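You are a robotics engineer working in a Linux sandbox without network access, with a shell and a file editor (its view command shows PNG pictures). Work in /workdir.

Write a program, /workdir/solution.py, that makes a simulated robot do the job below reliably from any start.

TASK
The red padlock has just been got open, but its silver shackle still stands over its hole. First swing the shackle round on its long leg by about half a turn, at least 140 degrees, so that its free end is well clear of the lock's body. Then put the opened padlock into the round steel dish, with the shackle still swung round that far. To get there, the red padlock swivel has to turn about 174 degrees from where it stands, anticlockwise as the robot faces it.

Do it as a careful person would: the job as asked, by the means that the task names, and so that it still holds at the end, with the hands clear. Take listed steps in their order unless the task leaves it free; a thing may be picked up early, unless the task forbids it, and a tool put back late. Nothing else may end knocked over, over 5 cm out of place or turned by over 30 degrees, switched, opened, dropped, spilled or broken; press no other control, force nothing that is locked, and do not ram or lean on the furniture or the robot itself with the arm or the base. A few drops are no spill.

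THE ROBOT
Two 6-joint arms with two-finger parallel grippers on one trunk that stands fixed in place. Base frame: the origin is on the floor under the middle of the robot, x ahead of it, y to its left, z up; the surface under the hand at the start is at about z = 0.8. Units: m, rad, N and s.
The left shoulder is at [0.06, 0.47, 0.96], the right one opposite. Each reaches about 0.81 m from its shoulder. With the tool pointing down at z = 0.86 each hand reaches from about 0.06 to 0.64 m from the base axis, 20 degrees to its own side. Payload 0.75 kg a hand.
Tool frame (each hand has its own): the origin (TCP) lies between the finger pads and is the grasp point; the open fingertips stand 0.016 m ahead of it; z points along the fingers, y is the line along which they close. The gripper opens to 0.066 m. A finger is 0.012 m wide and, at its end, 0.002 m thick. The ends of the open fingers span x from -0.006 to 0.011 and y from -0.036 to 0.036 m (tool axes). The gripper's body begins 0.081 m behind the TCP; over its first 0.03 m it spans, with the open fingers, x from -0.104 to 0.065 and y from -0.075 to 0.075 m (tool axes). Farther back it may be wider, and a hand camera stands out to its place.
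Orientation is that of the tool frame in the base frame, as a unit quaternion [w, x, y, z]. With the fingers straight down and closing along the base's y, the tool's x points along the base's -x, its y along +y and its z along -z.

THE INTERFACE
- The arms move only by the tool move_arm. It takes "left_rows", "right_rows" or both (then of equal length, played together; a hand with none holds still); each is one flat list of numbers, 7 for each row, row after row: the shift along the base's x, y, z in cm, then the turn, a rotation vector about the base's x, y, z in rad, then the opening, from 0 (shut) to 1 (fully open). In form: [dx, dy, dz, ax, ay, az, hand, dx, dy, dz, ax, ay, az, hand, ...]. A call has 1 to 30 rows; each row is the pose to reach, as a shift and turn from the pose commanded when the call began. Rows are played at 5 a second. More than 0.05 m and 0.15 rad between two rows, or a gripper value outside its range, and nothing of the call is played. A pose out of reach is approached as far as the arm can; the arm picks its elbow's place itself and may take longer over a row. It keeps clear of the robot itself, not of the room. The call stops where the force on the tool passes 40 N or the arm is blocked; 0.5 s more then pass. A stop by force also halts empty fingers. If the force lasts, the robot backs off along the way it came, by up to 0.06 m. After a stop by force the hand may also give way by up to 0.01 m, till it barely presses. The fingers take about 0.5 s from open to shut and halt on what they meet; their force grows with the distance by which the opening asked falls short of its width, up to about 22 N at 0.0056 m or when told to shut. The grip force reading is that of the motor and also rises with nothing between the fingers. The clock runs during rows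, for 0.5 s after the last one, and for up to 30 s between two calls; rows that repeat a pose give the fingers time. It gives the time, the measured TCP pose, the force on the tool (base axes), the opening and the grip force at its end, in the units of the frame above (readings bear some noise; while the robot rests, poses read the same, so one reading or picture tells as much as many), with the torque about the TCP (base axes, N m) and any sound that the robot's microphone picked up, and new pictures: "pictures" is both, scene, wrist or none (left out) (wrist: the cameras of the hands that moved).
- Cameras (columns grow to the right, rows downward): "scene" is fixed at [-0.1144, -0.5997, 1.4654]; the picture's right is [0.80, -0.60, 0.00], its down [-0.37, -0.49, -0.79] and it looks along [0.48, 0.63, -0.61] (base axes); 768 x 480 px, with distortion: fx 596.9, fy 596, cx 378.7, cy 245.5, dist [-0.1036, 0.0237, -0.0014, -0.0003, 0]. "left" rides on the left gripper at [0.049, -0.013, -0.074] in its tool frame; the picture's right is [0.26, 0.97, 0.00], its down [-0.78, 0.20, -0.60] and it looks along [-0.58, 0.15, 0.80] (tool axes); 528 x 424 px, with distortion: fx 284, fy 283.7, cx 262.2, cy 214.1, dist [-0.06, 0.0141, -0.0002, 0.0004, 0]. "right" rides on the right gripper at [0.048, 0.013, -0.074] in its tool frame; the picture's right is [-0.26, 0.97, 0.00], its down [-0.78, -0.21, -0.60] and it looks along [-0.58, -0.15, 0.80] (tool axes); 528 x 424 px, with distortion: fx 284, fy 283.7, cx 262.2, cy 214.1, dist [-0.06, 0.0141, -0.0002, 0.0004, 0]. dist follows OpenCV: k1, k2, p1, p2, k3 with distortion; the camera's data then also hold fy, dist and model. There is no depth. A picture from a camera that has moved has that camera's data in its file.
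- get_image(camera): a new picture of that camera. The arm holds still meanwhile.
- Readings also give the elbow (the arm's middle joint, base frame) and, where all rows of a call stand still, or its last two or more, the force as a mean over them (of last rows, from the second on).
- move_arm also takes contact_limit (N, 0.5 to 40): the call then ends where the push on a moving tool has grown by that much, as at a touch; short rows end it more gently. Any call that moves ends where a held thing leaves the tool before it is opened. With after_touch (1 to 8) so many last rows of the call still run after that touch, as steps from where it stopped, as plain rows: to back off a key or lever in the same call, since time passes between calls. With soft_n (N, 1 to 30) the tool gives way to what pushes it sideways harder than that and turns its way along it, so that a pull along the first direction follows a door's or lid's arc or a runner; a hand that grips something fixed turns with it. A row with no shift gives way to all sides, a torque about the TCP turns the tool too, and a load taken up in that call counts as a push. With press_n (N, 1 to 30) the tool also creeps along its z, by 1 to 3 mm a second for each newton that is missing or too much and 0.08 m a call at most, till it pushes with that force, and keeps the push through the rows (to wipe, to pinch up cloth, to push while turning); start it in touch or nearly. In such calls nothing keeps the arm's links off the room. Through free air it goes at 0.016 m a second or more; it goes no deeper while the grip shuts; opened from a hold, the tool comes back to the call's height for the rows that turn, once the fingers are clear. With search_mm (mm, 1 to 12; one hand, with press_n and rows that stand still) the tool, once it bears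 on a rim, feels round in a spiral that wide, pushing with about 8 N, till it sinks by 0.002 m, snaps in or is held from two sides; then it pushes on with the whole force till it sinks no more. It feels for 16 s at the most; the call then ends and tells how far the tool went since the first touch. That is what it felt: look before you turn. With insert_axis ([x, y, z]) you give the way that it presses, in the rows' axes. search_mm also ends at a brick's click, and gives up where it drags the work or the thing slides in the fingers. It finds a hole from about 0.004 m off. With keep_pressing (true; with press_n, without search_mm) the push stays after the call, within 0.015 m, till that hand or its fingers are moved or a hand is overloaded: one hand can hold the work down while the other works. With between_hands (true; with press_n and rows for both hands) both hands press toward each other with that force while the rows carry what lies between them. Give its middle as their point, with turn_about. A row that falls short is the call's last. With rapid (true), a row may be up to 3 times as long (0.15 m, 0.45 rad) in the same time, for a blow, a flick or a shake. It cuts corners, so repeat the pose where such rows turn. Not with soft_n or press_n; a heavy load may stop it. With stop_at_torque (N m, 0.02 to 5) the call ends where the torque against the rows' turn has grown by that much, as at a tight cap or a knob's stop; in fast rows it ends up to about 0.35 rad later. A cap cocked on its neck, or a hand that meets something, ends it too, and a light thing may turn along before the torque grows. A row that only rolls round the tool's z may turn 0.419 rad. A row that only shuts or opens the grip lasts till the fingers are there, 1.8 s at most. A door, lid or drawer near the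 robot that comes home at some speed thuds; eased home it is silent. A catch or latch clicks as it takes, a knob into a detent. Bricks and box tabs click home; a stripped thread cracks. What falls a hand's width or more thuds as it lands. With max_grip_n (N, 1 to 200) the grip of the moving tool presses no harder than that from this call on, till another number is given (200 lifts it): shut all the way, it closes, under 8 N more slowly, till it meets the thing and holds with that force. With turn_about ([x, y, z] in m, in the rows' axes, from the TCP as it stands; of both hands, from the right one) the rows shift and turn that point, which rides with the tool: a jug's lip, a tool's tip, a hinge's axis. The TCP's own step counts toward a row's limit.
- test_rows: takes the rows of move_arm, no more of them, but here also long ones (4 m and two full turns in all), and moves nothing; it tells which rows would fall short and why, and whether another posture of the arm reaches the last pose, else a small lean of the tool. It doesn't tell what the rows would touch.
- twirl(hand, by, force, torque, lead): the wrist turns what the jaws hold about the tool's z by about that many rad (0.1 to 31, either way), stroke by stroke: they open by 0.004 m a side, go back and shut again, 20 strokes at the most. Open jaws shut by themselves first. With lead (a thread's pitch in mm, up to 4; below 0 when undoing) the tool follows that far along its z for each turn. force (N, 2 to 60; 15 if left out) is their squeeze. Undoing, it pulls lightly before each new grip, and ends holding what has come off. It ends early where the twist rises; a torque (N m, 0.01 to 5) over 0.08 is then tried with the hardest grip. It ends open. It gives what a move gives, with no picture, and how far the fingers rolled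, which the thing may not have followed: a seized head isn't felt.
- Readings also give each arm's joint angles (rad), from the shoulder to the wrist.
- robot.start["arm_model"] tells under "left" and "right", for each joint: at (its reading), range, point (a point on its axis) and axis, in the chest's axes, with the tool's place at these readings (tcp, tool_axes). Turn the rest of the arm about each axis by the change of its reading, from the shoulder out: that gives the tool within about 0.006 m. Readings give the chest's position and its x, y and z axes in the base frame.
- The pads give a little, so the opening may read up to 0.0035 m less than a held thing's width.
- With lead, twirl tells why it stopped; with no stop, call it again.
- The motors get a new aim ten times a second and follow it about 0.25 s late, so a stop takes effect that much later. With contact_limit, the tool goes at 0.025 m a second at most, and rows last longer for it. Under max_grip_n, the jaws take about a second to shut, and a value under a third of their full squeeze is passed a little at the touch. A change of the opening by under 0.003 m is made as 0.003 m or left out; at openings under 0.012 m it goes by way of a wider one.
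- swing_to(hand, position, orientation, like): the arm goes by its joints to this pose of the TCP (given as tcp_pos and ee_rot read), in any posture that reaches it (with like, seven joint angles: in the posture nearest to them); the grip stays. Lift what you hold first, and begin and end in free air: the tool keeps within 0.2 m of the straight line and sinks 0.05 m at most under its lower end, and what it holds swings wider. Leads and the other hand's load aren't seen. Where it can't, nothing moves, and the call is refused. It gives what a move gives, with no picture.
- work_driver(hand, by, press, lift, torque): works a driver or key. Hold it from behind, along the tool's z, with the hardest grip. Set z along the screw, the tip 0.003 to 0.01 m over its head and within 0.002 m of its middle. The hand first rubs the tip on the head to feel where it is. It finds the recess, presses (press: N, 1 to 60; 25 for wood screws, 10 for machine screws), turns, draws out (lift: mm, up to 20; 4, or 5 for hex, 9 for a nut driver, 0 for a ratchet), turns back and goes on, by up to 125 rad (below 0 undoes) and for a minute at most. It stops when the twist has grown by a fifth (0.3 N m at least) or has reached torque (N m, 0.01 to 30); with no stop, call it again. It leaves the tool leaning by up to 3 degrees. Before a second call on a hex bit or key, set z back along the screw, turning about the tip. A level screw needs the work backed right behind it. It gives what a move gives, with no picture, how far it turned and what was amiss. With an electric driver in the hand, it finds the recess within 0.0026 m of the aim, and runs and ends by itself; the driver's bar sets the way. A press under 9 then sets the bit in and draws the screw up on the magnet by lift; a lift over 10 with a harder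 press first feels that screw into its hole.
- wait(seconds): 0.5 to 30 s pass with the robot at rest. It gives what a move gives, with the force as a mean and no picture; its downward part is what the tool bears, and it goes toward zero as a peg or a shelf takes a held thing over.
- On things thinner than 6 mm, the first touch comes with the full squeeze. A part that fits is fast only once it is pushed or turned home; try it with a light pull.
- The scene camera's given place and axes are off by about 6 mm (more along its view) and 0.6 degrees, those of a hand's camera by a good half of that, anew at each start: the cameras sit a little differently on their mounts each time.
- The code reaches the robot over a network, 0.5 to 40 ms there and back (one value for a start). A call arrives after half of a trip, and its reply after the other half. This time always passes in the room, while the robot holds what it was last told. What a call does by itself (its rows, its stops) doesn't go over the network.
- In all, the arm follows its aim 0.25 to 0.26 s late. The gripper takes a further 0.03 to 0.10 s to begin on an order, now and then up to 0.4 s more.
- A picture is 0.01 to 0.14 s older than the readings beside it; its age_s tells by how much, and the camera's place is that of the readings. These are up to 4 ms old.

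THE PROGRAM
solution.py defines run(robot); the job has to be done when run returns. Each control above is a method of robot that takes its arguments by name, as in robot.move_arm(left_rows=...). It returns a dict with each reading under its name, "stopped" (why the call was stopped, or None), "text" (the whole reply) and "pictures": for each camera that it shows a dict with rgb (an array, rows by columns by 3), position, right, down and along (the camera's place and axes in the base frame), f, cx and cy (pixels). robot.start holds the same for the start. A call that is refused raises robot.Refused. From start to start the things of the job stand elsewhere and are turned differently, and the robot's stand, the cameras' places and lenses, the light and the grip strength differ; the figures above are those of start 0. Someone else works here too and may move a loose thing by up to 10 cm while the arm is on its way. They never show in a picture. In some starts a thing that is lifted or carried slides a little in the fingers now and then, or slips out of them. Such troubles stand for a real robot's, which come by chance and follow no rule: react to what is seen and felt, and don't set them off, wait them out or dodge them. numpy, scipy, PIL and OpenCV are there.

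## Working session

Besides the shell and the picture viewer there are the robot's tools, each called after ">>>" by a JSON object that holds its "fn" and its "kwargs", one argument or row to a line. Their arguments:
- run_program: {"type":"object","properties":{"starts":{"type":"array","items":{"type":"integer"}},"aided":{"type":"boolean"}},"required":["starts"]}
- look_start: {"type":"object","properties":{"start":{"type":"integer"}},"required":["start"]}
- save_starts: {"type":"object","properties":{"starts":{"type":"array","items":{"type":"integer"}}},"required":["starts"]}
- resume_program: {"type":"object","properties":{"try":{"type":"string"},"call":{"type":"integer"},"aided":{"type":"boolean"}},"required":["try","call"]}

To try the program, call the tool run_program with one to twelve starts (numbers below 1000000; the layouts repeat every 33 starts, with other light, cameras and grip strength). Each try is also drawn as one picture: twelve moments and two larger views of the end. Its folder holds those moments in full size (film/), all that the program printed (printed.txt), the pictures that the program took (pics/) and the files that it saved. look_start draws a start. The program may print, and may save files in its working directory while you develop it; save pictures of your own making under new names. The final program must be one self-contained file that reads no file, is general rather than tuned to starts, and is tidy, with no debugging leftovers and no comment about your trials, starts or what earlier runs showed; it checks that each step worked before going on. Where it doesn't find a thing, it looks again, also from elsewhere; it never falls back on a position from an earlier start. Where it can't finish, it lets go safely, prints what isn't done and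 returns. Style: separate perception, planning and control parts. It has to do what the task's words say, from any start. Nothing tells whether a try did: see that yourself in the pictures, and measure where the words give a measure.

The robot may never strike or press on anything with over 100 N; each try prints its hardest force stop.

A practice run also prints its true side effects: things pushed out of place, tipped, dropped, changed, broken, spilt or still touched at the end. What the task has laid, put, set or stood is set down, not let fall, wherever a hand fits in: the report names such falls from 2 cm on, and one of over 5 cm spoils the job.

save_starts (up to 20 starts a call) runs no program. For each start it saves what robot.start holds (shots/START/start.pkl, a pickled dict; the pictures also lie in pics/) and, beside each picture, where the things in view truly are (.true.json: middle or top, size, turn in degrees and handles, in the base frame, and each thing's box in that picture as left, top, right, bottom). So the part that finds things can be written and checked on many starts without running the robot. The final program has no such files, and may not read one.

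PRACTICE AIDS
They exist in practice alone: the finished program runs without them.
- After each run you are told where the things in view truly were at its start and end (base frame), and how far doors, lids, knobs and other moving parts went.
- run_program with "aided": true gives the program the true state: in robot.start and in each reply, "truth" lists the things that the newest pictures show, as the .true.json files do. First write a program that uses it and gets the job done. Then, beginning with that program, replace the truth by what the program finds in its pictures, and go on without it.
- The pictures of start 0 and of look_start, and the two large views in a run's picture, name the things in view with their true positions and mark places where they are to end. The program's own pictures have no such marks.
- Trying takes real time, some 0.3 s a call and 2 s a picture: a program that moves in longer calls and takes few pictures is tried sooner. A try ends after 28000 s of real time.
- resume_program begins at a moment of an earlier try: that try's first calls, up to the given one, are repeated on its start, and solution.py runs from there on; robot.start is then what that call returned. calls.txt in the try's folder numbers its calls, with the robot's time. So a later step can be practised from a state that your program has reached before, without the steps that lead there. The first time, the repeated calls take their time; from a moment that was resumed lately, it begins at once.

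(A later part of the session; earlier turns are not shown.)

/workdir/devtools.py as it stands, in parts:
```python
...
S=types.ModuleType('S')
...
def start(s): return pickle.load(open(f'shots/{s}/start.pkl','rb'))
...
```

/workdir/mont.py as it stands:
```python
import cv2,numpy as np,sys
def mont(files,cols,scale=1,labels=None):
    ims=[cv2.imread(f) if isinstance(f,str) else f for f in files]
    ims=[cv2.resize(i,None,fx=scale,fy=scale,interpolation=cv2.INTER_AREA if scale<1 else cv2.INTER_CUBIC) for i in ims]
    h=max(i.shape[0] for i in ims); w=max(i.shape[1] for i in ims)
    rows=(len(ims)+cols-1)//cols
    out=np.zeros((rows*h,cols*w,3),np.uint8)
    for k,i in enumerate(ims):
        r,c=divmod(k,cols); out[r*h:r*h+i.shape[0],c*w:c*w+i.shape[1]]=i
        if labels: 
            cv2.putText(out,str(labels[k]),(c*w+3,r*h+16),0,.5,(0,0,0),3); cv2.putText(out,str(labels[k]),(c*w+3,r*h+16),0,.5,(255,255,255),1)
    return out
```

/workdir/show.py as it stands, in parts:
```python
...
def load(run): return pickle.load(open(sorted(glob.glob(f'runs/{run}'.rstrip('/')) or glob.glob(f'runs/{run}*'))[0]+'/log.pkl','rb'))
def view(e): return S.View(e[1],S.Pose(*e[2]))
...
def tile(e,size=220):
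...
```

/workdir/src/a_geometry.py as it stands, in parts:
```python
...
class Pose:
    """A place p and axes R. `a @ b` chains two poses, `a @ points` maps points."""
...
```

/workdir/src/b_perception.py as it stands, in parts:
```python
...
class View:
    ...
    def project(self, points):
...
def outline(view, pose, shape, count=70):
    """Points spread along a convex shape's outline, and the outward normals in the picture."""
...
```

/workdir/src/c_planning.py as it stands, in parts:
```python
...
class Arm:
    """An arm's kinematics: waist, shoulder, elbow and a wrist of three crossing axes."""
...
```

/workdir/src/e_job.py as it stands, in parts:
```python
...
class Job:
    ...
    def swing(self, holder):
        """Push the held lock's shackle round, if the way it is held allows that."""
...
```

View /workdir/v/a.png

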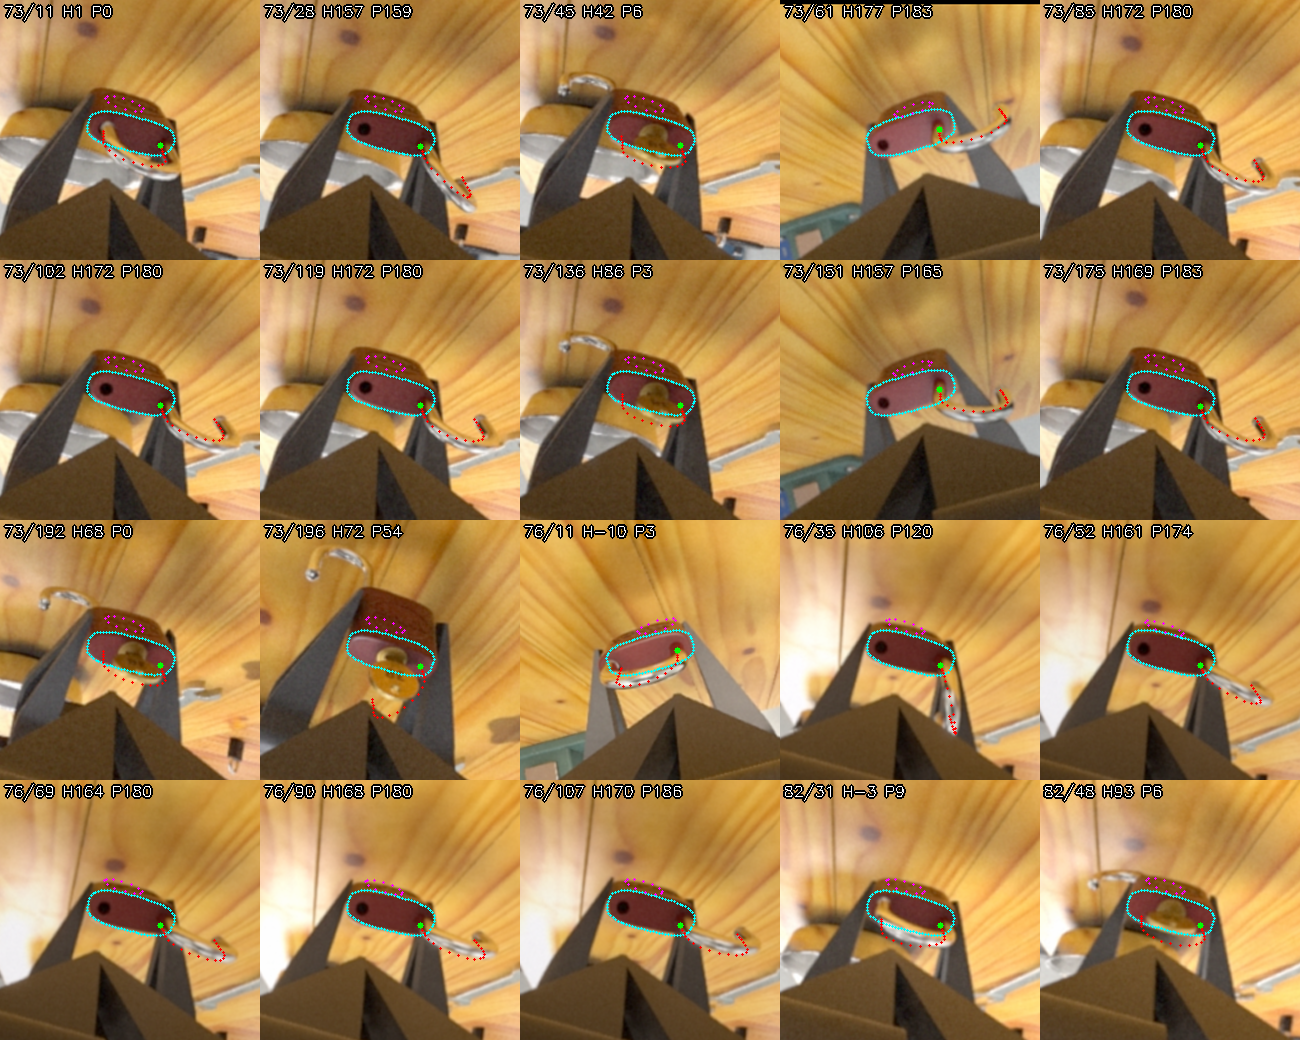

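```bash
cd /workdir; cat > t24.py <<'E'
from show import *
ims=[];labs=[]
for s,idx in ((73,range(34,44)),(82,range(40,47)),(83,range(94,103))):
    log=load(f'019_start{s}')
    for i in idx:
        e=log[i]
        if e[0] in('find_held_lock','follow_lying_lock','find_lying_lock') and e[4] is not None:
            ims.append(tile(e,220)); labs.append(f'{s}/{i} {e[0][:8]} {e[4][2]/S.DEG:.0f} w{e[4][4]:.2f}')
cv2.imwrite('v/a.png',mont(ims[:24],6,1,labs[:24]))
E
python t24.py; sed -n 245,256p runs/019_start76/trace.txt | cut -c1-200; sed -n 46,58p runs/019_start82/trace.txt | cut -c1-200
```

```text
   [74] find_dish: [ 0.3412 -0.3332  0.814 ] (0.6s)
439 lay_down/settle right n4 p[ 335. -326.  867.] err[-3.  -5.5 -7.2][-1.   1.  -0.1] F[13.  5. -5.] gap 0.037 
441 lay_down/settle right n2 p[ 336. -320.  872.] err[-2.2 -0.3 -1.5][0.3 0.3 0.3] F[ 2.  0. -9.] gap 0.037 
442 lay_in_dish/lay_down right n4 p[ 336. -321.  836.] err[-1.9 -1.  -8.1][-0.4  0.9  0.6] F[2. 2. 4.] gap 0.037 
443 lay_in_dish/lay_down right n2 p[ 338. -320.  834.] err[-0.6 -0.4  4.6][-0.3  0.3  0.3] F[ 2. -2. 24.] gap 0.037 
447 lay_in_dish/lay_down right n8 p[ 355. -327.  892.] err[ 3.3 -2.8  1.3][-0.1 -0.2 -0.4] F[ -2.   1. -11.] gap 0.0499 
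   [75] follow_lying_lock: p[ 338.1 -316.9  823. ] x[ 0.93 -0.36  0.03] z[-0.06 -0.07  1.  ] phi -173 b 0.76 w 0.47 (0.1s)
   [76] plan_look: cost 1.7 right None p[ 296.8 -356.6  928.2] x[-0.63 -0.6  -0.5 ] z[ 0.36  0.35 -0.87] (0.0s)
455 look_from/travel right n14 p[ 296. -360.  928.] err[-0.6 -3.8 -0.5][1.7 1.6 0.6] F[13.  2.  2.] gap 0.0638 
Looking again, as the right arm was stopped: it fell short.
   CALL ['run', 'finish', 'let_go', 'regain_posture'] None [] [ 0.426 -0.316  1.883  0.005  1.585  0.419] [ 0.4294 -0.3127  1.8633  0.0002  1.5917  0.4284]
   [76] find_dish: [ 0.3536 -0.3346  0.814 ] (1.7s)
61 pick/lift left n3 p[383.  -5. 829.] err[ -2.    1.8 -11.9][ 0.9  0.4 -0. ] F[  2.  -1. -11.] gap 0.0371 
   [16] find_held_lock: p[ 5.   0.7 10.8] x[ 0.96 -0.03 -0.29] z[-0.29  0.   -0.96] phi -12 b 0.44 w 0.99 (0.4s)
Looking: harness aim 142
   [17] find_dish: [ 0.3506 -0.2274  0.814 ] (2.0s)
   [18] plan_station: cost 0.9 None None p[370.8   8.8 857.9] x[-0.03 -0.92  0.4 ] z[ 0.   -0.4  -0.92] (0.1s)
72 swing/travel left n36 p[373.   8. 859.] err[ 2.1 -0.7  1.3][-1.3 -0.2 -0.2] F[ 15. -17.  -6.] gap 0.0371 
   [18] find_held_lock: p[ 5.4  0.3 10. ] x[ 0.96 -0.02 -0.29] z[-0.29 -0.01 -0.96] phi -10 b 0.76 w 0.98 (0.4s)
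78 line_up/travel right n18 p[ 350. -101.  941.] err[-3.4 -4.5 -0.5][-3.5  0.5  0.1] F[ -9. -10.   1.] gap 0.0 
79 swing/line_up right n3 p[356. -67. 917.] err[ 2.5 -0.1  1.8][-0.9 -0.7 -0.9] F[-10.  -9.   3.] gap 0.0 
Looking again, as the right arm was stopped: it fell short.
83 let_go right n10 p[ 352. -110.  968.] err[-2.1 -0.1 -9.2][-0.9  0.5  0.7] F[11. 11. -3.] gap 0.0 
   CALL ['run', 'finish', 'let_go', 'regain_posture'] None [] [ 0.433 -0.29   1.88   0.003  1.585  0.426] [ 0.4301 -0.3126  1.8636  0.0003  1.5914  0.4292]
   [19] plan_relay: cost 1.2 None None p[327.3  -0.2 818.6] x[-0.96  0.01 -0.29] z[ 0.29 -0.02 -0.96] (0.5s)
```

View /workdir/v/a.png

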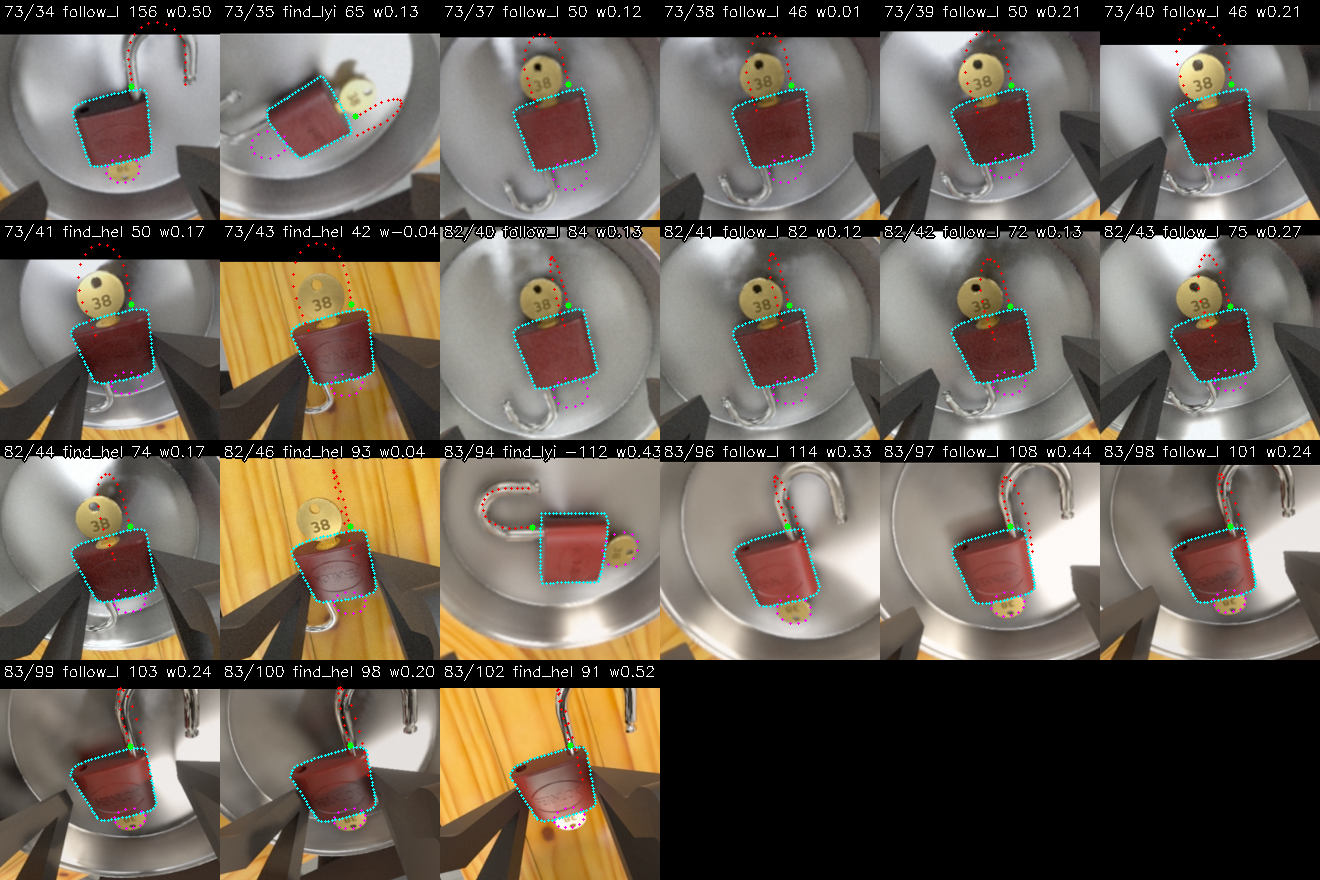

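```bash
cd /workdir; head -c 1500 runs/019_start82/calls.txt; echo; grep -n "" runs/019_start82/calls.txt | sed -n 55,70p | cut -c1-260; python - <<'E'
from devtools import *
st=start(16); a=S.Arm(st,'right'); print(a.limits)
mv=pickle.load(open('runs/019_start82/moves.pkl','rb'))
for m in mv[20:34]: print(m[0],m[1].round(2),m[2].round(3),(m[6]*1000).round())
E
```

```text
1 0.3 s get_image
2 2.0 s get_image
3 4.0 s move_arm
4 5.3 s move_arm
5 7.0 s move_arm
6 7.0 s get_image
7 11.2 s move_arm
8 12.5 s move_arm
9 15.8 s move_arm
10 15.8 s get_image
11 17.5 s move_arm
12 17.5 s get_image
13 18.7 s move_arm
14 18.7 s get_image
15 19.8 s move_arm
16 20.7 s move_arm
17 21.6 s move_arm
18 22.9 s move_arm
19 22.9 s get_image
20 24.6 s move_arm
21 25.9 s move_arm
22 25.9 s get_image
23 26.3 s get_image
24 29.7 s move_arm
25 34.1 s move_arm
26 35.4 s move_arm
27 38.1 s move_arm
28 38.1 s get_image
29 39.7 s get_image
30 43.5 s move_arm
31 45.2 s move_arm
32 48.4 s move_arm
33 48.4 s get_image
34 52.3 s move_arm
35 52.3 s get_image
36 53.7 s move_arm
37 53.7 s get_image
38 54.9 s move_arm
39 54.9 s get_image
40 56.0 s move_arm
41 56.9 s move_arm
42 58.2 s move_arm
43 58.2 s get_image
44 59.8 s move_arm
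45 61.1 s move_arm
46 61.1 s get_image
47 61.6 s get_image
48 70.2 s move_arm
49 72.1 s move_arm
50 72.1 s get_image
51 77.5 s move_arm
52 78.8 s move_arm
53 80.1 s move_arm
54 82.8 s move_arm
55 85.0 s swing_to
56 90.0 s move_arm
57 90.9 s move_arm
58 92.1 s move_arm
59 93.2 s move_arm
60 94.5 s move_arm
61 96.8 s move_arm
62 96.8 s get_image
63 98.3 s move_arm
64 101.0 s move_arm
65 101.0 s get_image
66 102.9 s get_image
67 104.5 s move_arm
68 105.6 s move_arm
69 105.6 s get_image
70 109.7 s move_arm
71 111.8 s move_arm
72 115.1 s move_arm
73 115.1 s get_image
74 116.3 s move_arm
75 116.3 s get_image
76 117.4 s move_arm
77 117.4 s get_image
78 118.4 s m
55:55 85.0 s swing_to
56:56 90.0 s move_arm
57:57 90.9 s move_arm
58:58 92.1 s move_arm
59:59 93.2 s move_arm
60:60 94.5 s move_arm
61:61 96.8 s move_arm
62:62 96.8 s get_image
63:63 98.3 s move_arm
64:64 101.0 s move_arm
65:65 101.0 s get_image
66:66 102.9 s get_image
67:67 104.5 s move_arm
68:68 105.6 s move_arm
69:69 105.6 s get_image
70:70 109.7 s move_arm
[[-3.0543 -1.8151  0.0349 -3.0543 -1.8326 -3.0543]
 [ 3.0543  1.2217  3.1067  3.0543  2.1991  3.0543]]
right [ 0.67  0.19  1.95  1.    0.72 -1.56] [-0.    -0.002 -0.043 -0.109  0.05   0.113] [ 350. -101.  941.]
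left [ 1.15  0.69  1.29 -0.3   1.05  1.28] [-0.005  0.016 -0.008  0.012  0.007 -0.006] [326.  -0. 845.]
left [ 1.15  0.68  1.3  -0.3   1.03  1.27] [-0.001  0.056  0.005  0.012 -0.001 -0.002] [326.   0. 843.]
left [ 1.15  0.7   1.31 -0.31  1.01  1.29] [-0.002  0.017 -0.     0.012  0.005 -0.005] [327.   0. 831.]
left [ 1.18  0.62  1.3  -0.29  1.11  1.28] [-0.008  0.06   0.006  0.011  0.     0.   ] [311.   1. 875.]
left [ 1.21  0.52  1.21 -0.28  1.3   1.26] [-0.006  0.053  0.013  0.01  -0.003  0.001] [292.   2. 953.]
left [ 1.13  0.61  1.11 -0.16  1.35  1.16] [-0.     0.011  0.01   0.007  0.005  0.004] [317.   3. 929.]
left [ 0.43 -0.31  1.87 -0.01  1.58  0.43] [-0.005  0.04   0.001  0.001 -0.007  0.001] [ 303.  361. 1068.]
right [ 1.18  0.64  1.19 -0.24  1.27  1.21] [-0.003  0.011  0.006  0.001 -0.001 -0.002] [301.  -1. 891.]
right [ 1.18  0.68  1.29 -0.29  1.08  1.35] [ 0.002  0.008  0.002  0.003 -0.     0.002] [309.   3. 848.]
right [ 1.16  0.71  1.27 -0.3   1.06  1.35] [ 0.001  0.008  0.01   0.006  0.006 -0.004] [321.   4. 836.]
right [ 1.15  0.72  1.25 -0.2   1.06  1.25] [ 0.004  0.01   0.009 -0.004 -0.002  0.005] [312.  10. 834.]
right [ 1.15  0.72  1.26 -0.26  1.05  1.31] [ 0.002  0.01   0.003  0.009 -0.002 -0.009] [324.   6. 835.]
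right [ 1.14  0.71  1.24 -0.26  1.06  1.31] [-0.001  0.055  0.014  0.002 -0.005  0.002] [332.   6. 846.]
```

```bash
cd /workdir; sed -n 1,20p runs/019_start70/trace.txt | cut -c1-190;  sed -n 84,140p runs/019_start70/trace.txt | cut -c1-190; sed -n 262,280p runs/019_start70/trace.txt | cut -c1-190; python - <<'E'
from show import *
log=load('019_start70'); idx=[i for i,e in enumerate(log) if e[0] in('find_lying_lock','follow_lying_lock') ]
idx=idx[:4]+[i for i in idx if i>30][:14]
cv2.imwrite('v/a.png',mont([tile(log[i],220) for i in idx],6,1,[f'{i} {log[i][0][:8]}'+(' NONE' if log[i][4] is None else ' %.0f w%.2f'%(log[i][4][2]/S.DEG,log[i][4][4])) for i in idx]))
E
```

```text
   [0] find_dish: [ 0.322 -0.204  0.814] (1.7s)
   [1] red_places: [array([ 0.4402, -0.0064,  0.8075])] (0.0s)
   [2] plan_look: cost 0.8 right None p[382.9  -6.4 912.7] x[-0.87  0.   -0.5 ] z[ 0.5  -0.   -0.87] (0.0s)
5 park/travel left n11 p[ 301.  360. 1068.] err[ 0.7 -0.3 -2.2][0.3 0.3 0.2] F[12. -7.  8.] gap 0.066 
9 look_from/travel right n11 p[382.  -7. 908.] err[-0.5 -0.7 -4.2][-0.3  0.5 -0.2] F[ -8. -18.   0.] gap 0.066 
   [2] find_lying_lock: p[437.1  14.8 812. ] x[-1.   -0.1  -0.01] z[-0.01  0.02  1.  ] phi -3 b 0.91 w 0.93 (0.3s)
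   grasp cost 6.8 left 0.064 p[-0.4  0.  10.2] x[ 0.97  0.   -0.26] z[-0.26  0.   -0.97]
13 park/travel right n14 p[ 300. -362. 1070.] err[ 0.3 -1.8 -0.5][-0.5  0.2  0.2] F[10.  5.  4.] gap 0.066 
18 pick/travel left n14 p[413.  14. 906.] err[-0.1 -0.5 -3.1][0.4 0.4 0.2] F[-13.  22.  -3.] gap 0.066 
   [3] follow_lying_lock: p[434.1  13.5 794.8] x[-1.   -0.03 -0.04] z[-0.04  0.03  1.  ] phi 8 b 0.71 w 1.04 (0.1s)
19 advance/pick left n3 p[421.  14. 852.] err[ 0.8 -0.7  3.7][-0.1 -0.   0.2] F[ 3. -5.  5.] gap 0.066 
   [4] follow_lying_lock: p[442.6  16.7 795.3] x[-0.99 -0.06  0.13] z[0.13 0.03 0.99] phi -4 b 0.90 w 0.92 (0.1s)
21 advance/pick left n4 p[441.  20. 827.] err[-0.2  2.5 -0.5][ 0.1  0.  -0.3] F[-20.  23.   0.] gap 0.066 
   [5] follow_lying_lock: p[440.9   9.3 806.1] x[-0.99 -0.05  0.13] z[0.12 0.04 0.99] phi -5 b 0.94 w 0.98 (0.1s)
Looking again, as the lock is not where it was.
26 let_go left n10 p[433.  20. 906.] err[ 0.1 -0.4 -0.1][-0.   0.   0.3] F[ -2.   4. -10.] gap 0.066 
   [6] find_dish: None (2.0s)
31 park/travel left n14 p[ 299.  361. 1068.] err[-1.2  1.2 -2. ][0.3 0.  0. ] F[12. -8.  6.] gap 0.066 
   [7] find_dish: [ 0.322 -0.204  0.814] (1.6s)
   [8] red_places: [array([ 0.4404, -0.0066,  0.8075])] (0.0s)
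125 swing/push left n7 p[403.  49. 944.] err[ 1.5 -1.2 -1.4][ 0.5 -0.1 -0.5] F[ 14. -13.  -4.] gap 0.0 
   [29] find_held_lock: p[ 6.4 -0.3  9.4] x[ 0.95  0.02 -0.3 ] z[-0.3   0.01 -0.95] phi 141 b 0.73 w 0.84 (0.5s)
130 park/travel left n16 p[ 298.  347. 1067.] err[ -2.  -12.6  -2.6][-4.5  1.1 -4.2] F[12. -5.  3.] gap 0.0 
   [30] find_dish: None (1.8s)
   [31] plan_placing: cost 0.0 None None p[ 316.  -193.1  832.4] x[ 0.95  0.01 -0.3 ] z[-0.3  -0.01 -0.95] (0.0s)
   CALL ['travel', '_follow', 'follow', 'play'] stopped in row 5 (right hand): the held thing left the tool; the commanded pose is now the measured one [] [0.876 0.539 1.44  0.333 0.85  2.09
134 lay_in_dish/travel right n63 p[371. -19. 886.] err[ 54.8 173.9   9.4][ 32.4 -33.6  95. ] F[3. 4. 1.] gap 0.0 stopped in row 5 (right hand): the held thing left the tool; the commanded po
Looking again, as the lock slipped out of the fingers.
138 let_go right n10 p[370. -43. 974.] err[ 0.7  0.7 13.7][ 0.6 -1.4 -0.4] F[-2.  0. -9.] gap 0.0 
   [31] find_dish: [ 0.3248 -0.2012  0.814 ] (1.8s)
   [32] red_places: [array([ 0.3977, -0.02  ,  0.8075])] (0.0s)
   [33] plan_look: cost 0.9 left None p[344.7   1.9 912.7] x[-0.8   0.33 -0.5 ] z[ 0.46 -0.19 -0.87] (0.0s)
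144 park/travel right n15 p[ 303. -359. 1080.] err[ 3.4  1.2 10.3][ 0.2  0.7 -0. ] F[9. 4. 3.] gap 0.0 
149 look_from/travel left n13 p[340.  -2. 910.] err[-4.9 -4.  -2.5][ 0.4  0.5 -4.5] F[-8. 17.  1.] gap 0.0636 
   [33] find_lying_lock: p[398.3  18.2 808.7] x[-0.07  1.   -0.07] z[0.07 0.08 0.99] phi -97 b 0.47 w 0.96 (0.3s)
   grasp cost 4.1 right 0.064 p[-1.4  0.  10.1] x[-0.91  0.   -0.42] z[ 0.42  0.   -0.91]
152 park/travel left n14 p[ 302.  356. 1071.] err[ 2.4 -3.7  1.3][-0.3  0.5 -0.8] F[-0. -2. -9.] gap 0.0636 
159 pick/travel right n14 p[402. -20. 903.] err[-4.8 -6.1  0.2][-2.8  0.7 -0.2] F[-16. -17.  -2.] gap 0.064 
   [34] follow_lying_lock: None (0.3s)
Looking again, as the lock is not where it was.
163 let_go right n10 p[409. -34. 986.] err[0.4 3.7 5.8][-0.8 -0.4  0.7] F[-1.  0. -9.] gap 0.064 
   [35] find_dish: [ 0.322 -0.202  0.814] (1.6s)
   [36] red_places: [array([ 0.3428, -0.5065,  0.8075]), array([ 0.398 , -0.0188,  0.8075])] (0.0s)
   [37] plan_look: cost 1.3 right None p[ 342.8 -524.4  926. ] x[-0.   -0.98 -0.17] z[ 0.    0.17 -0.98] (0.0s)
169 look_from/travel right n17 p[ 341. -518.  930.] err[-2.2  6.   3.6][-1.3 -0.5  0.8] F[1. 2. 4.] gap 0.064 
   [37] find_lying_lock: None (0.0s)
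   [38] plan_look: cost 0.9 left None p[345.    3.1 912.7] x[-0.8   0.33 -0.5 ] z[ 0.46 -0.19 -0.87] (0.1s)
173 park/travel right n19 p[ 304. -354. 1063.] err[ 4.1  5.6 -6.8][2.1 2.1 1.3] F[-9. -6. -8.] gap 0.064 
176 look_from/travel left n14 p[346.   1. 919.] err[ 0.6 -2.4  6.1][ 0.8 -1.1 -3.2] F[-8. 16. -0.] gap 0.0636 
   [38] find_lying_lock: p[393.6  17.7 809.3] x[-0.04  1.   -0.06] z[-0.04  0.06  1.  ] phi -91 b 0.44 w 0.95 (0.3s)
   grasp cost 3.8 right 0.064 p[-5.4  0.   8.7] x[0.97 0.   0.26] z[ 0.26  0.   -0.97]
180 park/travel left n14 p[ 302.  358. 1074.] err[ 2.1 -1.8  4.5][-0.2 -0.5 -0.8] F[  0.  -1. -10.] gap 0.0636 
184 pick/travel right n17 p[387.  -7. 896.] err[ -3.4  -1.5 -11. ][-0.1 -0.4 -0.3] F[-13. -18.  -2.] gap 0.064 
   [39] follow_lying_lock: None (0.4s)
Looking again, as the lock is not where it was.
189 let_go right n10 p[402. -27. 999.] err[16.6 -9.1 24.2][ 1.2 -2.7 -1.5] F[-1. -2. -9.] gap 0.064 
   [40] find_dish: None (1.4s)
194 park/travel right n17 p[ 299. -358. 1072.] err[-0.6  1.7  1.6][0.9 2.1 1.8] F[10.  6.  5.] gap 0.064 
   [41] find_dish: [ 0.322 -0.204  0.814] (1.6s)
   [42] red_places: [array([ 0.3979, -0.0198,  0.8075])] (0.0s)
   [43] plan_look: cost 0.9 right None p[385.2 -32.4 926. ] x[-0.7  -0.7  -0.17] z[ 0.12  0.12 -0.98] (0.0s)
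199 look_from/travel right n13 p[385. -29. 925.] err[ 0.1  3.6 -0.6][-0.6  0.7  0.6] F[-13. -18.  -3.] gap 0.064 
   [43] find_lying_lock: None (0.3s)
202 park/travel right n13 p[ 298. -358. 1073.] err[-2.3  1.7  3.1][ 0.8  0.2 -0. ] F[10.  6.  4.] gap 0.064 
   [44] red_places: [array([ 0.3981, -0.0189,  0.8075])] (0.0s)
   [45] plan_look: cost 0.9 left None p[345.2   3.  912.7] x[-0.8   0.33 -0.5 ] z[ 0.46 -0.19 -0.87] (0.0s)
206 look_from/travel left n14 p[346.   2. 914.] err[ 0.5 -1.1  1.5][ 1.3 -1.1 -3.1] F[-8. 18.  1.] gap 0.0636 
   [45] find_lying_lock: p[397.7  18.3 808.6] x[-0.04  1.    0.01] z[-0.06  0.01 -1.  ] phi 11 b 0.47 w 0.84 (0.3s)
   grasp cost 4.0 right 0.064 p[-1.4  0.  10.1] x[-0.91  0.   -0.42] z[ 0.42  0.   -0.91]
210 park/travel left n14 p[ 302.  360. 1075.] err[1.5 0.5 4.9][-0.5 -0.5 -0.5] F[  1.  -1. -10.] gap 0.0636 
214 pick/travel right n14 p[406. -24. 898.] err[ 1.  -1.7 -1.7][-2.2 -0.6 -0.9] F[-12. -13.   0.] gap 0.064 
   [46] follow_lying_lock: None (0.4s)
Looking again, as the lock is not where it was.
219 let_go right n10 p[407. -45. 976.] err[-1.9  1.6  3.1][-0.9  0.4  0.8] F[ -0.   0. -10.] gap 0.064 
   [47] find_dish: [ 0.323 -0.201  0.814] (1.6s)
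   [48] red_places: [array([ 0.3983, -0.0188,  0.8075]), array([ 0.3399, -0.5285,  0.8075])] (0.0s)
   [49] plan_look: cost 0.4 right None p[398.3 -36.6 926. ] x[-0.   -0.98 -0.17] z[ 0.    0.17 -0.98] (0.0s)
Looking again, as the lock is not where it was.
418 let_go right n10 p[ 381.  -28. 1000.] err[ 0.2  4.7 11.3][ 0.6 -1.4  0.3] F[-0. -1. -8.] gap 0.064 
   [93] find_dish: [ 0.324  -0.2086  0.814 ] (1.7s)
   [94] red_places: [array([ 0.398 , -0.019 ,  0.8075]), array([ 0.2454, -0.5345,  0.8075])] (0.0s)
   [95] plan_look: cost 0.9 left None p[345.1   3.  912.7] x[-0.8   0.33 -0.5 ] z[ 0.46 -0.19 -0.87] (0.0s)
423 park/travel right n16 p[ 296. -360. 1068.] err[-3.6  0.1 -1.9][ 0.   3.2 -0.2] F[11.  7.  4.] gap 0.064 
426 look_from/travel left n14 p[339.   7. 902.] err[ -5.7   4.4 -10.7][ 1.8  1.3 -1.8] F[-8. 17.  1.] gap 0.0636 
   [95] find_lying_lock: p[400.9  18.6 806.9] x[ 0.13  0.98 -0.15] z[-0.   -0.15 -0.99] phi 14 b 0.49 w 0.84 (0.3s)
   grasp cost 3.8 right 0.064 p[-5.4  0.   8.7] x[0.97 0.   0.26] z[ 0.26  0.   -0.97]
431 park/travel left n14 p[ 303.  361. 1078.] err[2.8 0.7 8.3][ 0.  -1.  -0.3] F[  0.  -1. -10.] gap 0.0636 
435 pick/travel right n18 p[398.  12. 906.] err[ 0.3  6.8 -0. ][ 1.  -1.9  0.4] F[-16. -23.  -5.] gap 0.064 
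   [96] follow_lying_lock: None (0.4s)
Looking again, as the lock is not where it was.
439 let_go right n10 p[396.  10. 985.] err[ 1.2  5.7 -0.2][-0.2  0.1  0.5] F[-16. -23.  -7.] gap 0.064 
Stopping, as the right arm was stopped: it fell short.
Not done: laying the lock in the dish, checking the result.
```

View /workdir/v/a.png

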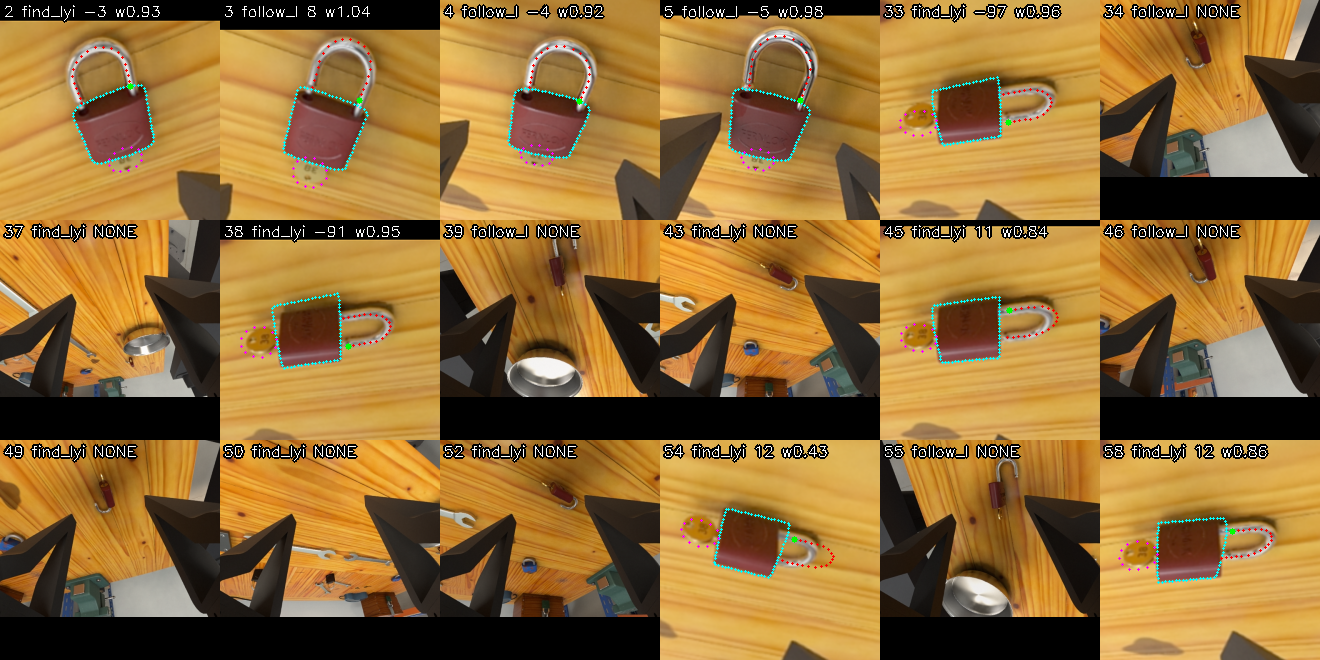

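```bash
cd /workdir; python - <<'E'
from devtools import *
allm=[]
for f in sorted(glob.glob('runs/01[4-9]_*/moves.pkl')):
    mv=pickle.load(open(f,'rb'))
    first=[i for i,m in enumerate(mv) if np.abs(m[2][[0,3,4,5]]).max()>0.035]
    if first:
        m=mv[first[0]]; print(f.split('/')[1],len(mv),len(first),first[0],m[0],m[1].round(2),m[2].round(3),(m[6]*1000).round(),m[5])
    else: allm+= [m[2] for m in mv]
a=np.array(allm); print(len(a)); print(np.percentile(a,[0,0.5,5,50,95,99.5,100],axis=0).round(3))
E
sed -n 66,84p runs/019_start70/trace.txt | cut -c1-170
```

```text
014_start19 46 1 14 left [0.9  0.62 1.41 0.32 0.82 2.29] [ 0.008  0.049 -0.032 -0.046  0.037  0.032] [369.  10. 853.] True
014_start22 48 1 26 right [0.92 0.64 1.34 0.23 0.9  2.38] [ 0.015  0.04  -0.031 -0.055  0.029  0.053] [371.  -8. 856.] True
014_start23 48 4 13 left [0.9  0.62 1.38 0.29 0.86 2.33] [ 0.009  0.046 -0.049 -0.063  0.054  0.062] [370.   8. 858.] True
015_start0 66 1 33 left [0.91 0.6  1.45 0.27 0.76 2.34] [ 0.01   0.001 -0.019 -0.065  0.034  0.059] [368.  11. 853.] True
015_start27 129 40 0 left [0.67 0.9  0.02 0.   2.22 0.68] [ 0.247  1.235 -1.842  0.008  0.62   0.256] [ 460.  150. 1081.] False
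015_start28 68 30 16 left [ 1.09  0.51  1.41 -0.51  1.03  1.3 ] [-0.012  0.031 -0.032  0.031  0.011 -0.04 ] [378.  42. 917.] False
017_start60 36 7 14 right [0.9  0.63 1.37 0.29 0.85 2.31] [ 0.012  0.047 -0.044 -0.053  0.046  0.058] [372.  -7. 857.] True
019_start70 113 71 16 left [ 1.1   0.46  1.48 -0.41  0.83  0.91] [-0.019  0.032 -0.029  0.059  0.019 -0.062] [360.  13. 921.] False
019_start73 366 115 148 left [ 0.72  0.53  1.61  1.09  0.71 -1.62] [ 0.019  0.    -0.001 -0.037 -0.008  0.045] [400.  22. 893.] False
019_start76 195 28 68 right [-0.04 -0.3   2.44  0.64  0.94 -1.6 ] [-0.04   0.031  0.003 -0.006  0.017 -0.047] [ 314. -384.  929.] False
019_start82 202 48 11 right [ 0.42 -0.28  1.81  0.02  1.64  0.42] [-0.011  0.049 -0.062  0.023  0.048 -0.009] [ 304. -358. 1077.] False
019_start83 356 25 238 left [ 0.62  0.66  1.78  1.8   0.9  -2.43] [ 0.021 -0.035  0.073  0.038 -0.009 -0.027] [405.  36. 862.] False
1007
[[-0.02  -0.014 -0.029 -0.024 -0.021 -0.024]
 [-0.018 -0.004 -0.021 -0.019 -0.017 -0.021]
 [-0.012 -0.001 -0.008 -0.01  -0.012 -0.014]
 [-0.001  0.017  0.008  0.001 -0.002 -0.002]
 [ 0.006  0.058  0.024  0.01   0.01   0.009]
 [ 0.014  0.069  0.033  0.015  0.017  0.017]
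 [ 0.019  0.071  0.037  0.017  0.028  0.022]]
   [25] find_held_lock: p[ 6.4 -0.3  9.3] x[ 0.95  0.02 -0.3 ] z[-0.3   0.01 -0.95] phi -6 b 0.73 w 0.97 (0.4s)
102 line_up/travel left n18 p[351.  98. 940.] err[-7.2  4.3  1.7][ 2.7  1.2 -1.2] F[-11.  10.   1.] gap 0.0 
104 swing/line_up left n3 p[359.  68. 908.] err[ 1.   3.7 -3.6][ 0.8 -0.2  0.6] F[-11.  12.   2.] gap 0.0 
   [26] find_end_face: p[393.2 -10.3 858.1] x[0.01 0.75 0.67] z[-0.   -0.67  0.75] (0.4s)
105 swing/line_up left n2 p[378.  61. 916.] err[-1.1  5.6 -5.1][ 2.3  0.3 -0.8] F[-14.  10.   1.] gap 0.0 
   [27] find_end_face: p[391.2 -12.2 860.3] x[0.01 0.75 0.67] z[-0.   -0.67  0.75] (0.4s)
107 line_up/settle left n2 p[394.  60. 895.] err[-1.9  3.5 -2.3][ 1.2  0.  -0.2] F[-13.  10.   4.] gap 0.0 
108 line_up/settle left n1 p[397.  58. 896.] err[ 0.4  1.6 -1.3][ 0.5 -0.1 -0.1] F[-14.   9.   2.] gap 0.0 
109 line_up/settle left n1 p[397.  58. 896.] err[ 0.6  1.4 -1. ][ 0.4 -0.2 -0.1] F[-12.   9.   3.] gap 0.0 
111 line_up/settle left n5 p[395.  34. 872.] err[-1.2  3.  -2.3][0.9 0.1 0.1] F[-11.  12.   4.] gap 0.0 
112 line_up/settle left n1 p[396.  33. 872.] err[-0.3  1.3 -2.2][ 0.7 -0.  -0.3] F[-15.  12.   2.] gap 0.0 
   [28] find_fingertips [-7.5  5.9  2.5]
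113 push/settle left n2 p[404.  40. 882.] err[ 2.1 -1.3  2.4][ 0.  -0.5  0.2] F[ 11. -11.  -7.] gap 0.0 
114 push/settle left n1 p[402.  42. 879.] err[-0.4  1.  -1. ][ 0.4 -0.2  0.1] F[ 12. -13.  -7.] gap 0.0 
116 swing/push left n8 p[386.  40. 881.] err[-3.9  5.6 -6.1][ 2.4  0.4 -0.8] F[11. -8. -8.] gap 0.0 
119 swing/push left n8 p[387.  25. 899.] err[-0.7  1.5 -0.1][ 1.2 -0.2 -0.5] F[-4.  3. -9.] gap 0.0 
121 swing/push left n7 p[394.  17. 904.] err[-0.7  2.  -4.8][ 1.1  0.  -0.3] F[-14.  13.   1.] gap 0.0 
123 swing/push left n7 p[407.  13. 910.] err[-0.5  1.9 -2.6][ 0.6 -0.  -0.5] F[-15.  12.  -0.] gap 0.0 
125 swing/push left n7 p[403.  49. 944.] err[ 1.5 -1.2 -1.4][ 0.5 -0.1 -0.5] F[ 14. -13.  -4.] gap 0.0 
```

```bash
cd /workdir
sed -n 1,32p runs/019_start97/trace.txt | cut -c1-170; python - <<'E'
from show import *
log=load('019_start97'); idx=[i for i,e in enumerate(log) if e[0] in('follow_lying_lock',) ][3:5]
ims=[]
for i in idx:
    e=log[i]; v=view(e); im=cv2.resize((255*(e[1]['rgb'][...,::-1]/255)**.6).astype(np.uint8),None,fx=2.4,fy=2.4,interpolation=cv2.INTER_CUBIC)
    P=S.Pose(*e[4][:2])
    for u in v.project(P@S.outline(v,P,S.BODY)[0]): cv2.circle(im,tuple(int(t) for t in 2.4*u+.7),1,(255,255,0),-1)
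    ims.append(im[:700])
    print(e[1].keys())
cv2.imwrite('v/a.png',ims[0])
E
```

```text
   [0] find_dish: [ 0.4012 -0.1424  0.814 ] (1.7s)
   [1] red_places: [array([0.455 , 0.0009, 0.8075])] (0.0s)
   [2] plan_look: cost 0.7 left None p[397.7   0.9 912.7] x[-0.87  0.   -0.5 ] z[ 0.5  -0.   -0.87] (0.1s)
4 park/travel right n7 p[ 300. -364. 1069.] err[-0.4 -4.  -0.9][-0.2  0.3  0.2] F[11.  6.  7.] gap 0.0659 
7 look_from/travel left n7 p[398.   1. 905.] err[ 0.5  0.3 -7.4][0.1 0.5 0. ] F[ 3. -5.  6.] gap 0.0659 
   [2] find_lying_lock: p[430.2  -5.1 805.7] x[-1.   -0.   -0.03] z[-0.03  0.05  1.  ] phi 7 b 0.71 w 0.54 (0.2s)
      fit_dish [ 0.376 -0.146  0.816] support 0.26
   [3] find_dish: None (0.6s)
   grasp cost 4.9 right 0.05 p[-0.4  0.  10.2] x[ 0.97  0.   -0.26] z[-0.26  0.   -0.97]
11 park/travel left n14 p[ 300.  361. 1068.] err[-0.1  1.  -1.7][ 0.3  0.5 -0.2] F[12. -7.  6.] gap 0.0659 
16 pick/travel right n14 p[400.   2. 899.] err[-5.3  2.1 -3.3][ 0.   0.3 -0.2] F[-13. -26.  -4.] gap 0.05 
   [4] follow_lying_lock: p[438.   -0.1 798.7] x[-1.    0.03 -0.01] z[-0.01 -0.04  1.  ] phi 12 b 0.69 w 1.00 (0.1s)
18 advance/pick right n3 p[425.   1. 849.] err[-1.7  2.6 -3.3][0.4 0.1 0. ] F[2. 2. 5.] gap 0.05 
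   [5] follow_lying_lock: p[440.3  -1.4 799.9] x[-1.    0.04 -0.04] z[-0.04 -0.06  1.  ] phi 16 b 0.67 w 1.01 (0.1s)
19 advance/pick right n2 p[432.  -2. 830.] err[-1.5  0.8 -1.1][-0.2 -0.1  0.2] F[3. 6. 5.] gap 0.05 
   [6] follow_lying_lock: p[442.6  -2.7 800.4] x[-1.    0.05  0.05] z[ 0.05 -0.04  1.  ] phi -1 b 0.80 w 0.96 (0.1s)
21 pick/settle right n5 p[442.  -1. 836.] err[2.6 2.6 5.5][ 0.3 -0.5  0. ] F[-18. -24.   1.] gap 0.05 
22 pick/settle right n1 p[439.  -3. 830.] err[ 0.   0.5 -0.4][ 0.1  0.3 -0.2] F[18. 26. -2.] gap 0.05 
23 advance/pick right n3 p[444.  -0. 819.] err[ 0.6  2.9 10.5][ 0.5 -0.3  0.4] F[-19. -22.  11.] gap 0.0489 
   [7] follow_lying_lock: p[442.1  -1.7 801.9] x[-1.    0.06  0.08] z[ 0.08 -0.04  1.  ] phi 5 b 0.51 w 0.89 (0.1s)
24 advance/pick right n2 p[445.   1. 819.] err[ 1.3  3.1 11.3][ 0.8 -0.4  0.2] F[-19. -24.   8.] gap 0.0491 
   [8] follow_lying_lock: p[441.7  -1.7 801.9] x[-1.    0.06  0.07] z[ 0.07 -0.04  1.  ] phi 5 b 0.46 w 0.81 (0.1s)
26 advance/pick right n2 p[433.  -4. 856.] err[-1.4 -0.7 -0. ][-0.1  0.1  0.1] F[18. 24. -2.] gap 0.05 
   [9] follow_lying_lock: p[439.9  -0.7 801. ] x[-1.    0.03 -0.08] z[-0.08 -0.06  0.99] phi 15 b 0.67 w 0.95 (0.1s)
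27 advance/pick right n4 p[430.  -3. 831.] err[-2.  -0.4 -0.7][-0.1  0.1  0.3] F[17. 24. -4.] gap 0.05 
   [10] follow_lying_lock: p[442.9  -3.  800.8] x[-1.    0.05  0.05] z[ 0.05 -0.04  1.  ] phi -0 b 0.81 w 0.94 (0.1s)
29 pick/settle right n7 p[441.  -4. 831.] err[ 1.4 -0.   0.4][ 0.2 -0.   0. ] F[-16. -23.   1.] gap 0.05 
31 advance/pick right n3 p[444.  -1. 819.] err[ 0.7  2.7 10. ][ 0.7 -0.6  0.3] F[-21. -24.  11.] gap 0.0489 
   [11] follow_lying_lock: p[442.2  -1.9 802. ] x[-0.99  0.06  0.1 ] z[ 0.09 -0.04  0.99] phi 2 b 0.50 w 0.89 (0.1s)
32 advance/pick right n3 p[445.  -1. 819.] err[ 1.3  1.7 10.9][ 0.7 -1.   0.3] F[-18. -23.   8.] gap 0.0493 
   [12] follow_lying_lock: p[441.9  -1.8 801.7] x[-1.    0.05  0.06] z[ 0.06 -0.05  1.  ] phi 3 b 0.47 w 0.82 (0.1s)
34 advance/pick right n2 p[434.  -3. 857.] err[0.1 0.3 1.3][ 0.  -0.1  0.2] F[19. 24. -3.] gap 0.05 
dict_keys(['position', 'right', 'down', 'along', 'f', 'cx', 'cy', 'fy', 'dist', 'model', 'age_s', 'rgb'])
dict_keys(['position', 'right', 'down', 'along', 'f', 'cx', 'cy', 'fy', 'dist', 'model', 'age_s', 'rgb'])
```

View /workdir/v/a.png

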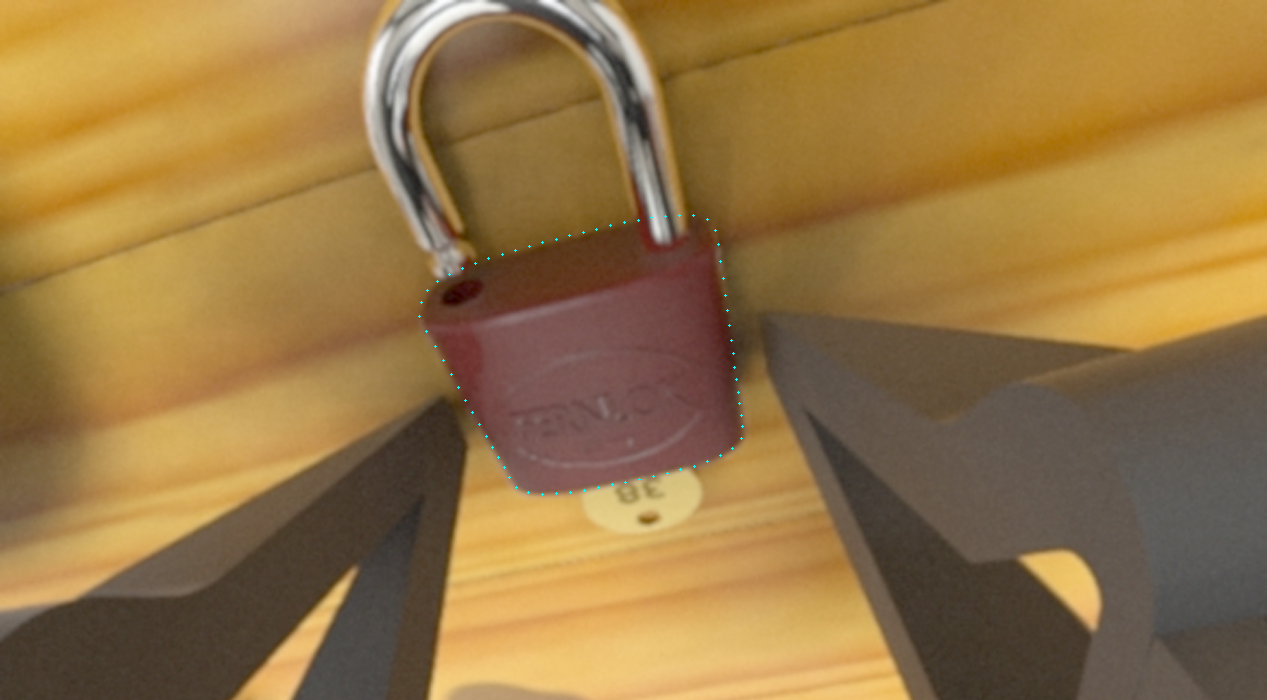

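>>> {"fn": "save_starts", "kwargs": {
  "starts": [97]
}}

```text
shots/97: start.pkl, pics/000_scene.true.json, pics/000_right.true.json, pics/000_left.true.json
```

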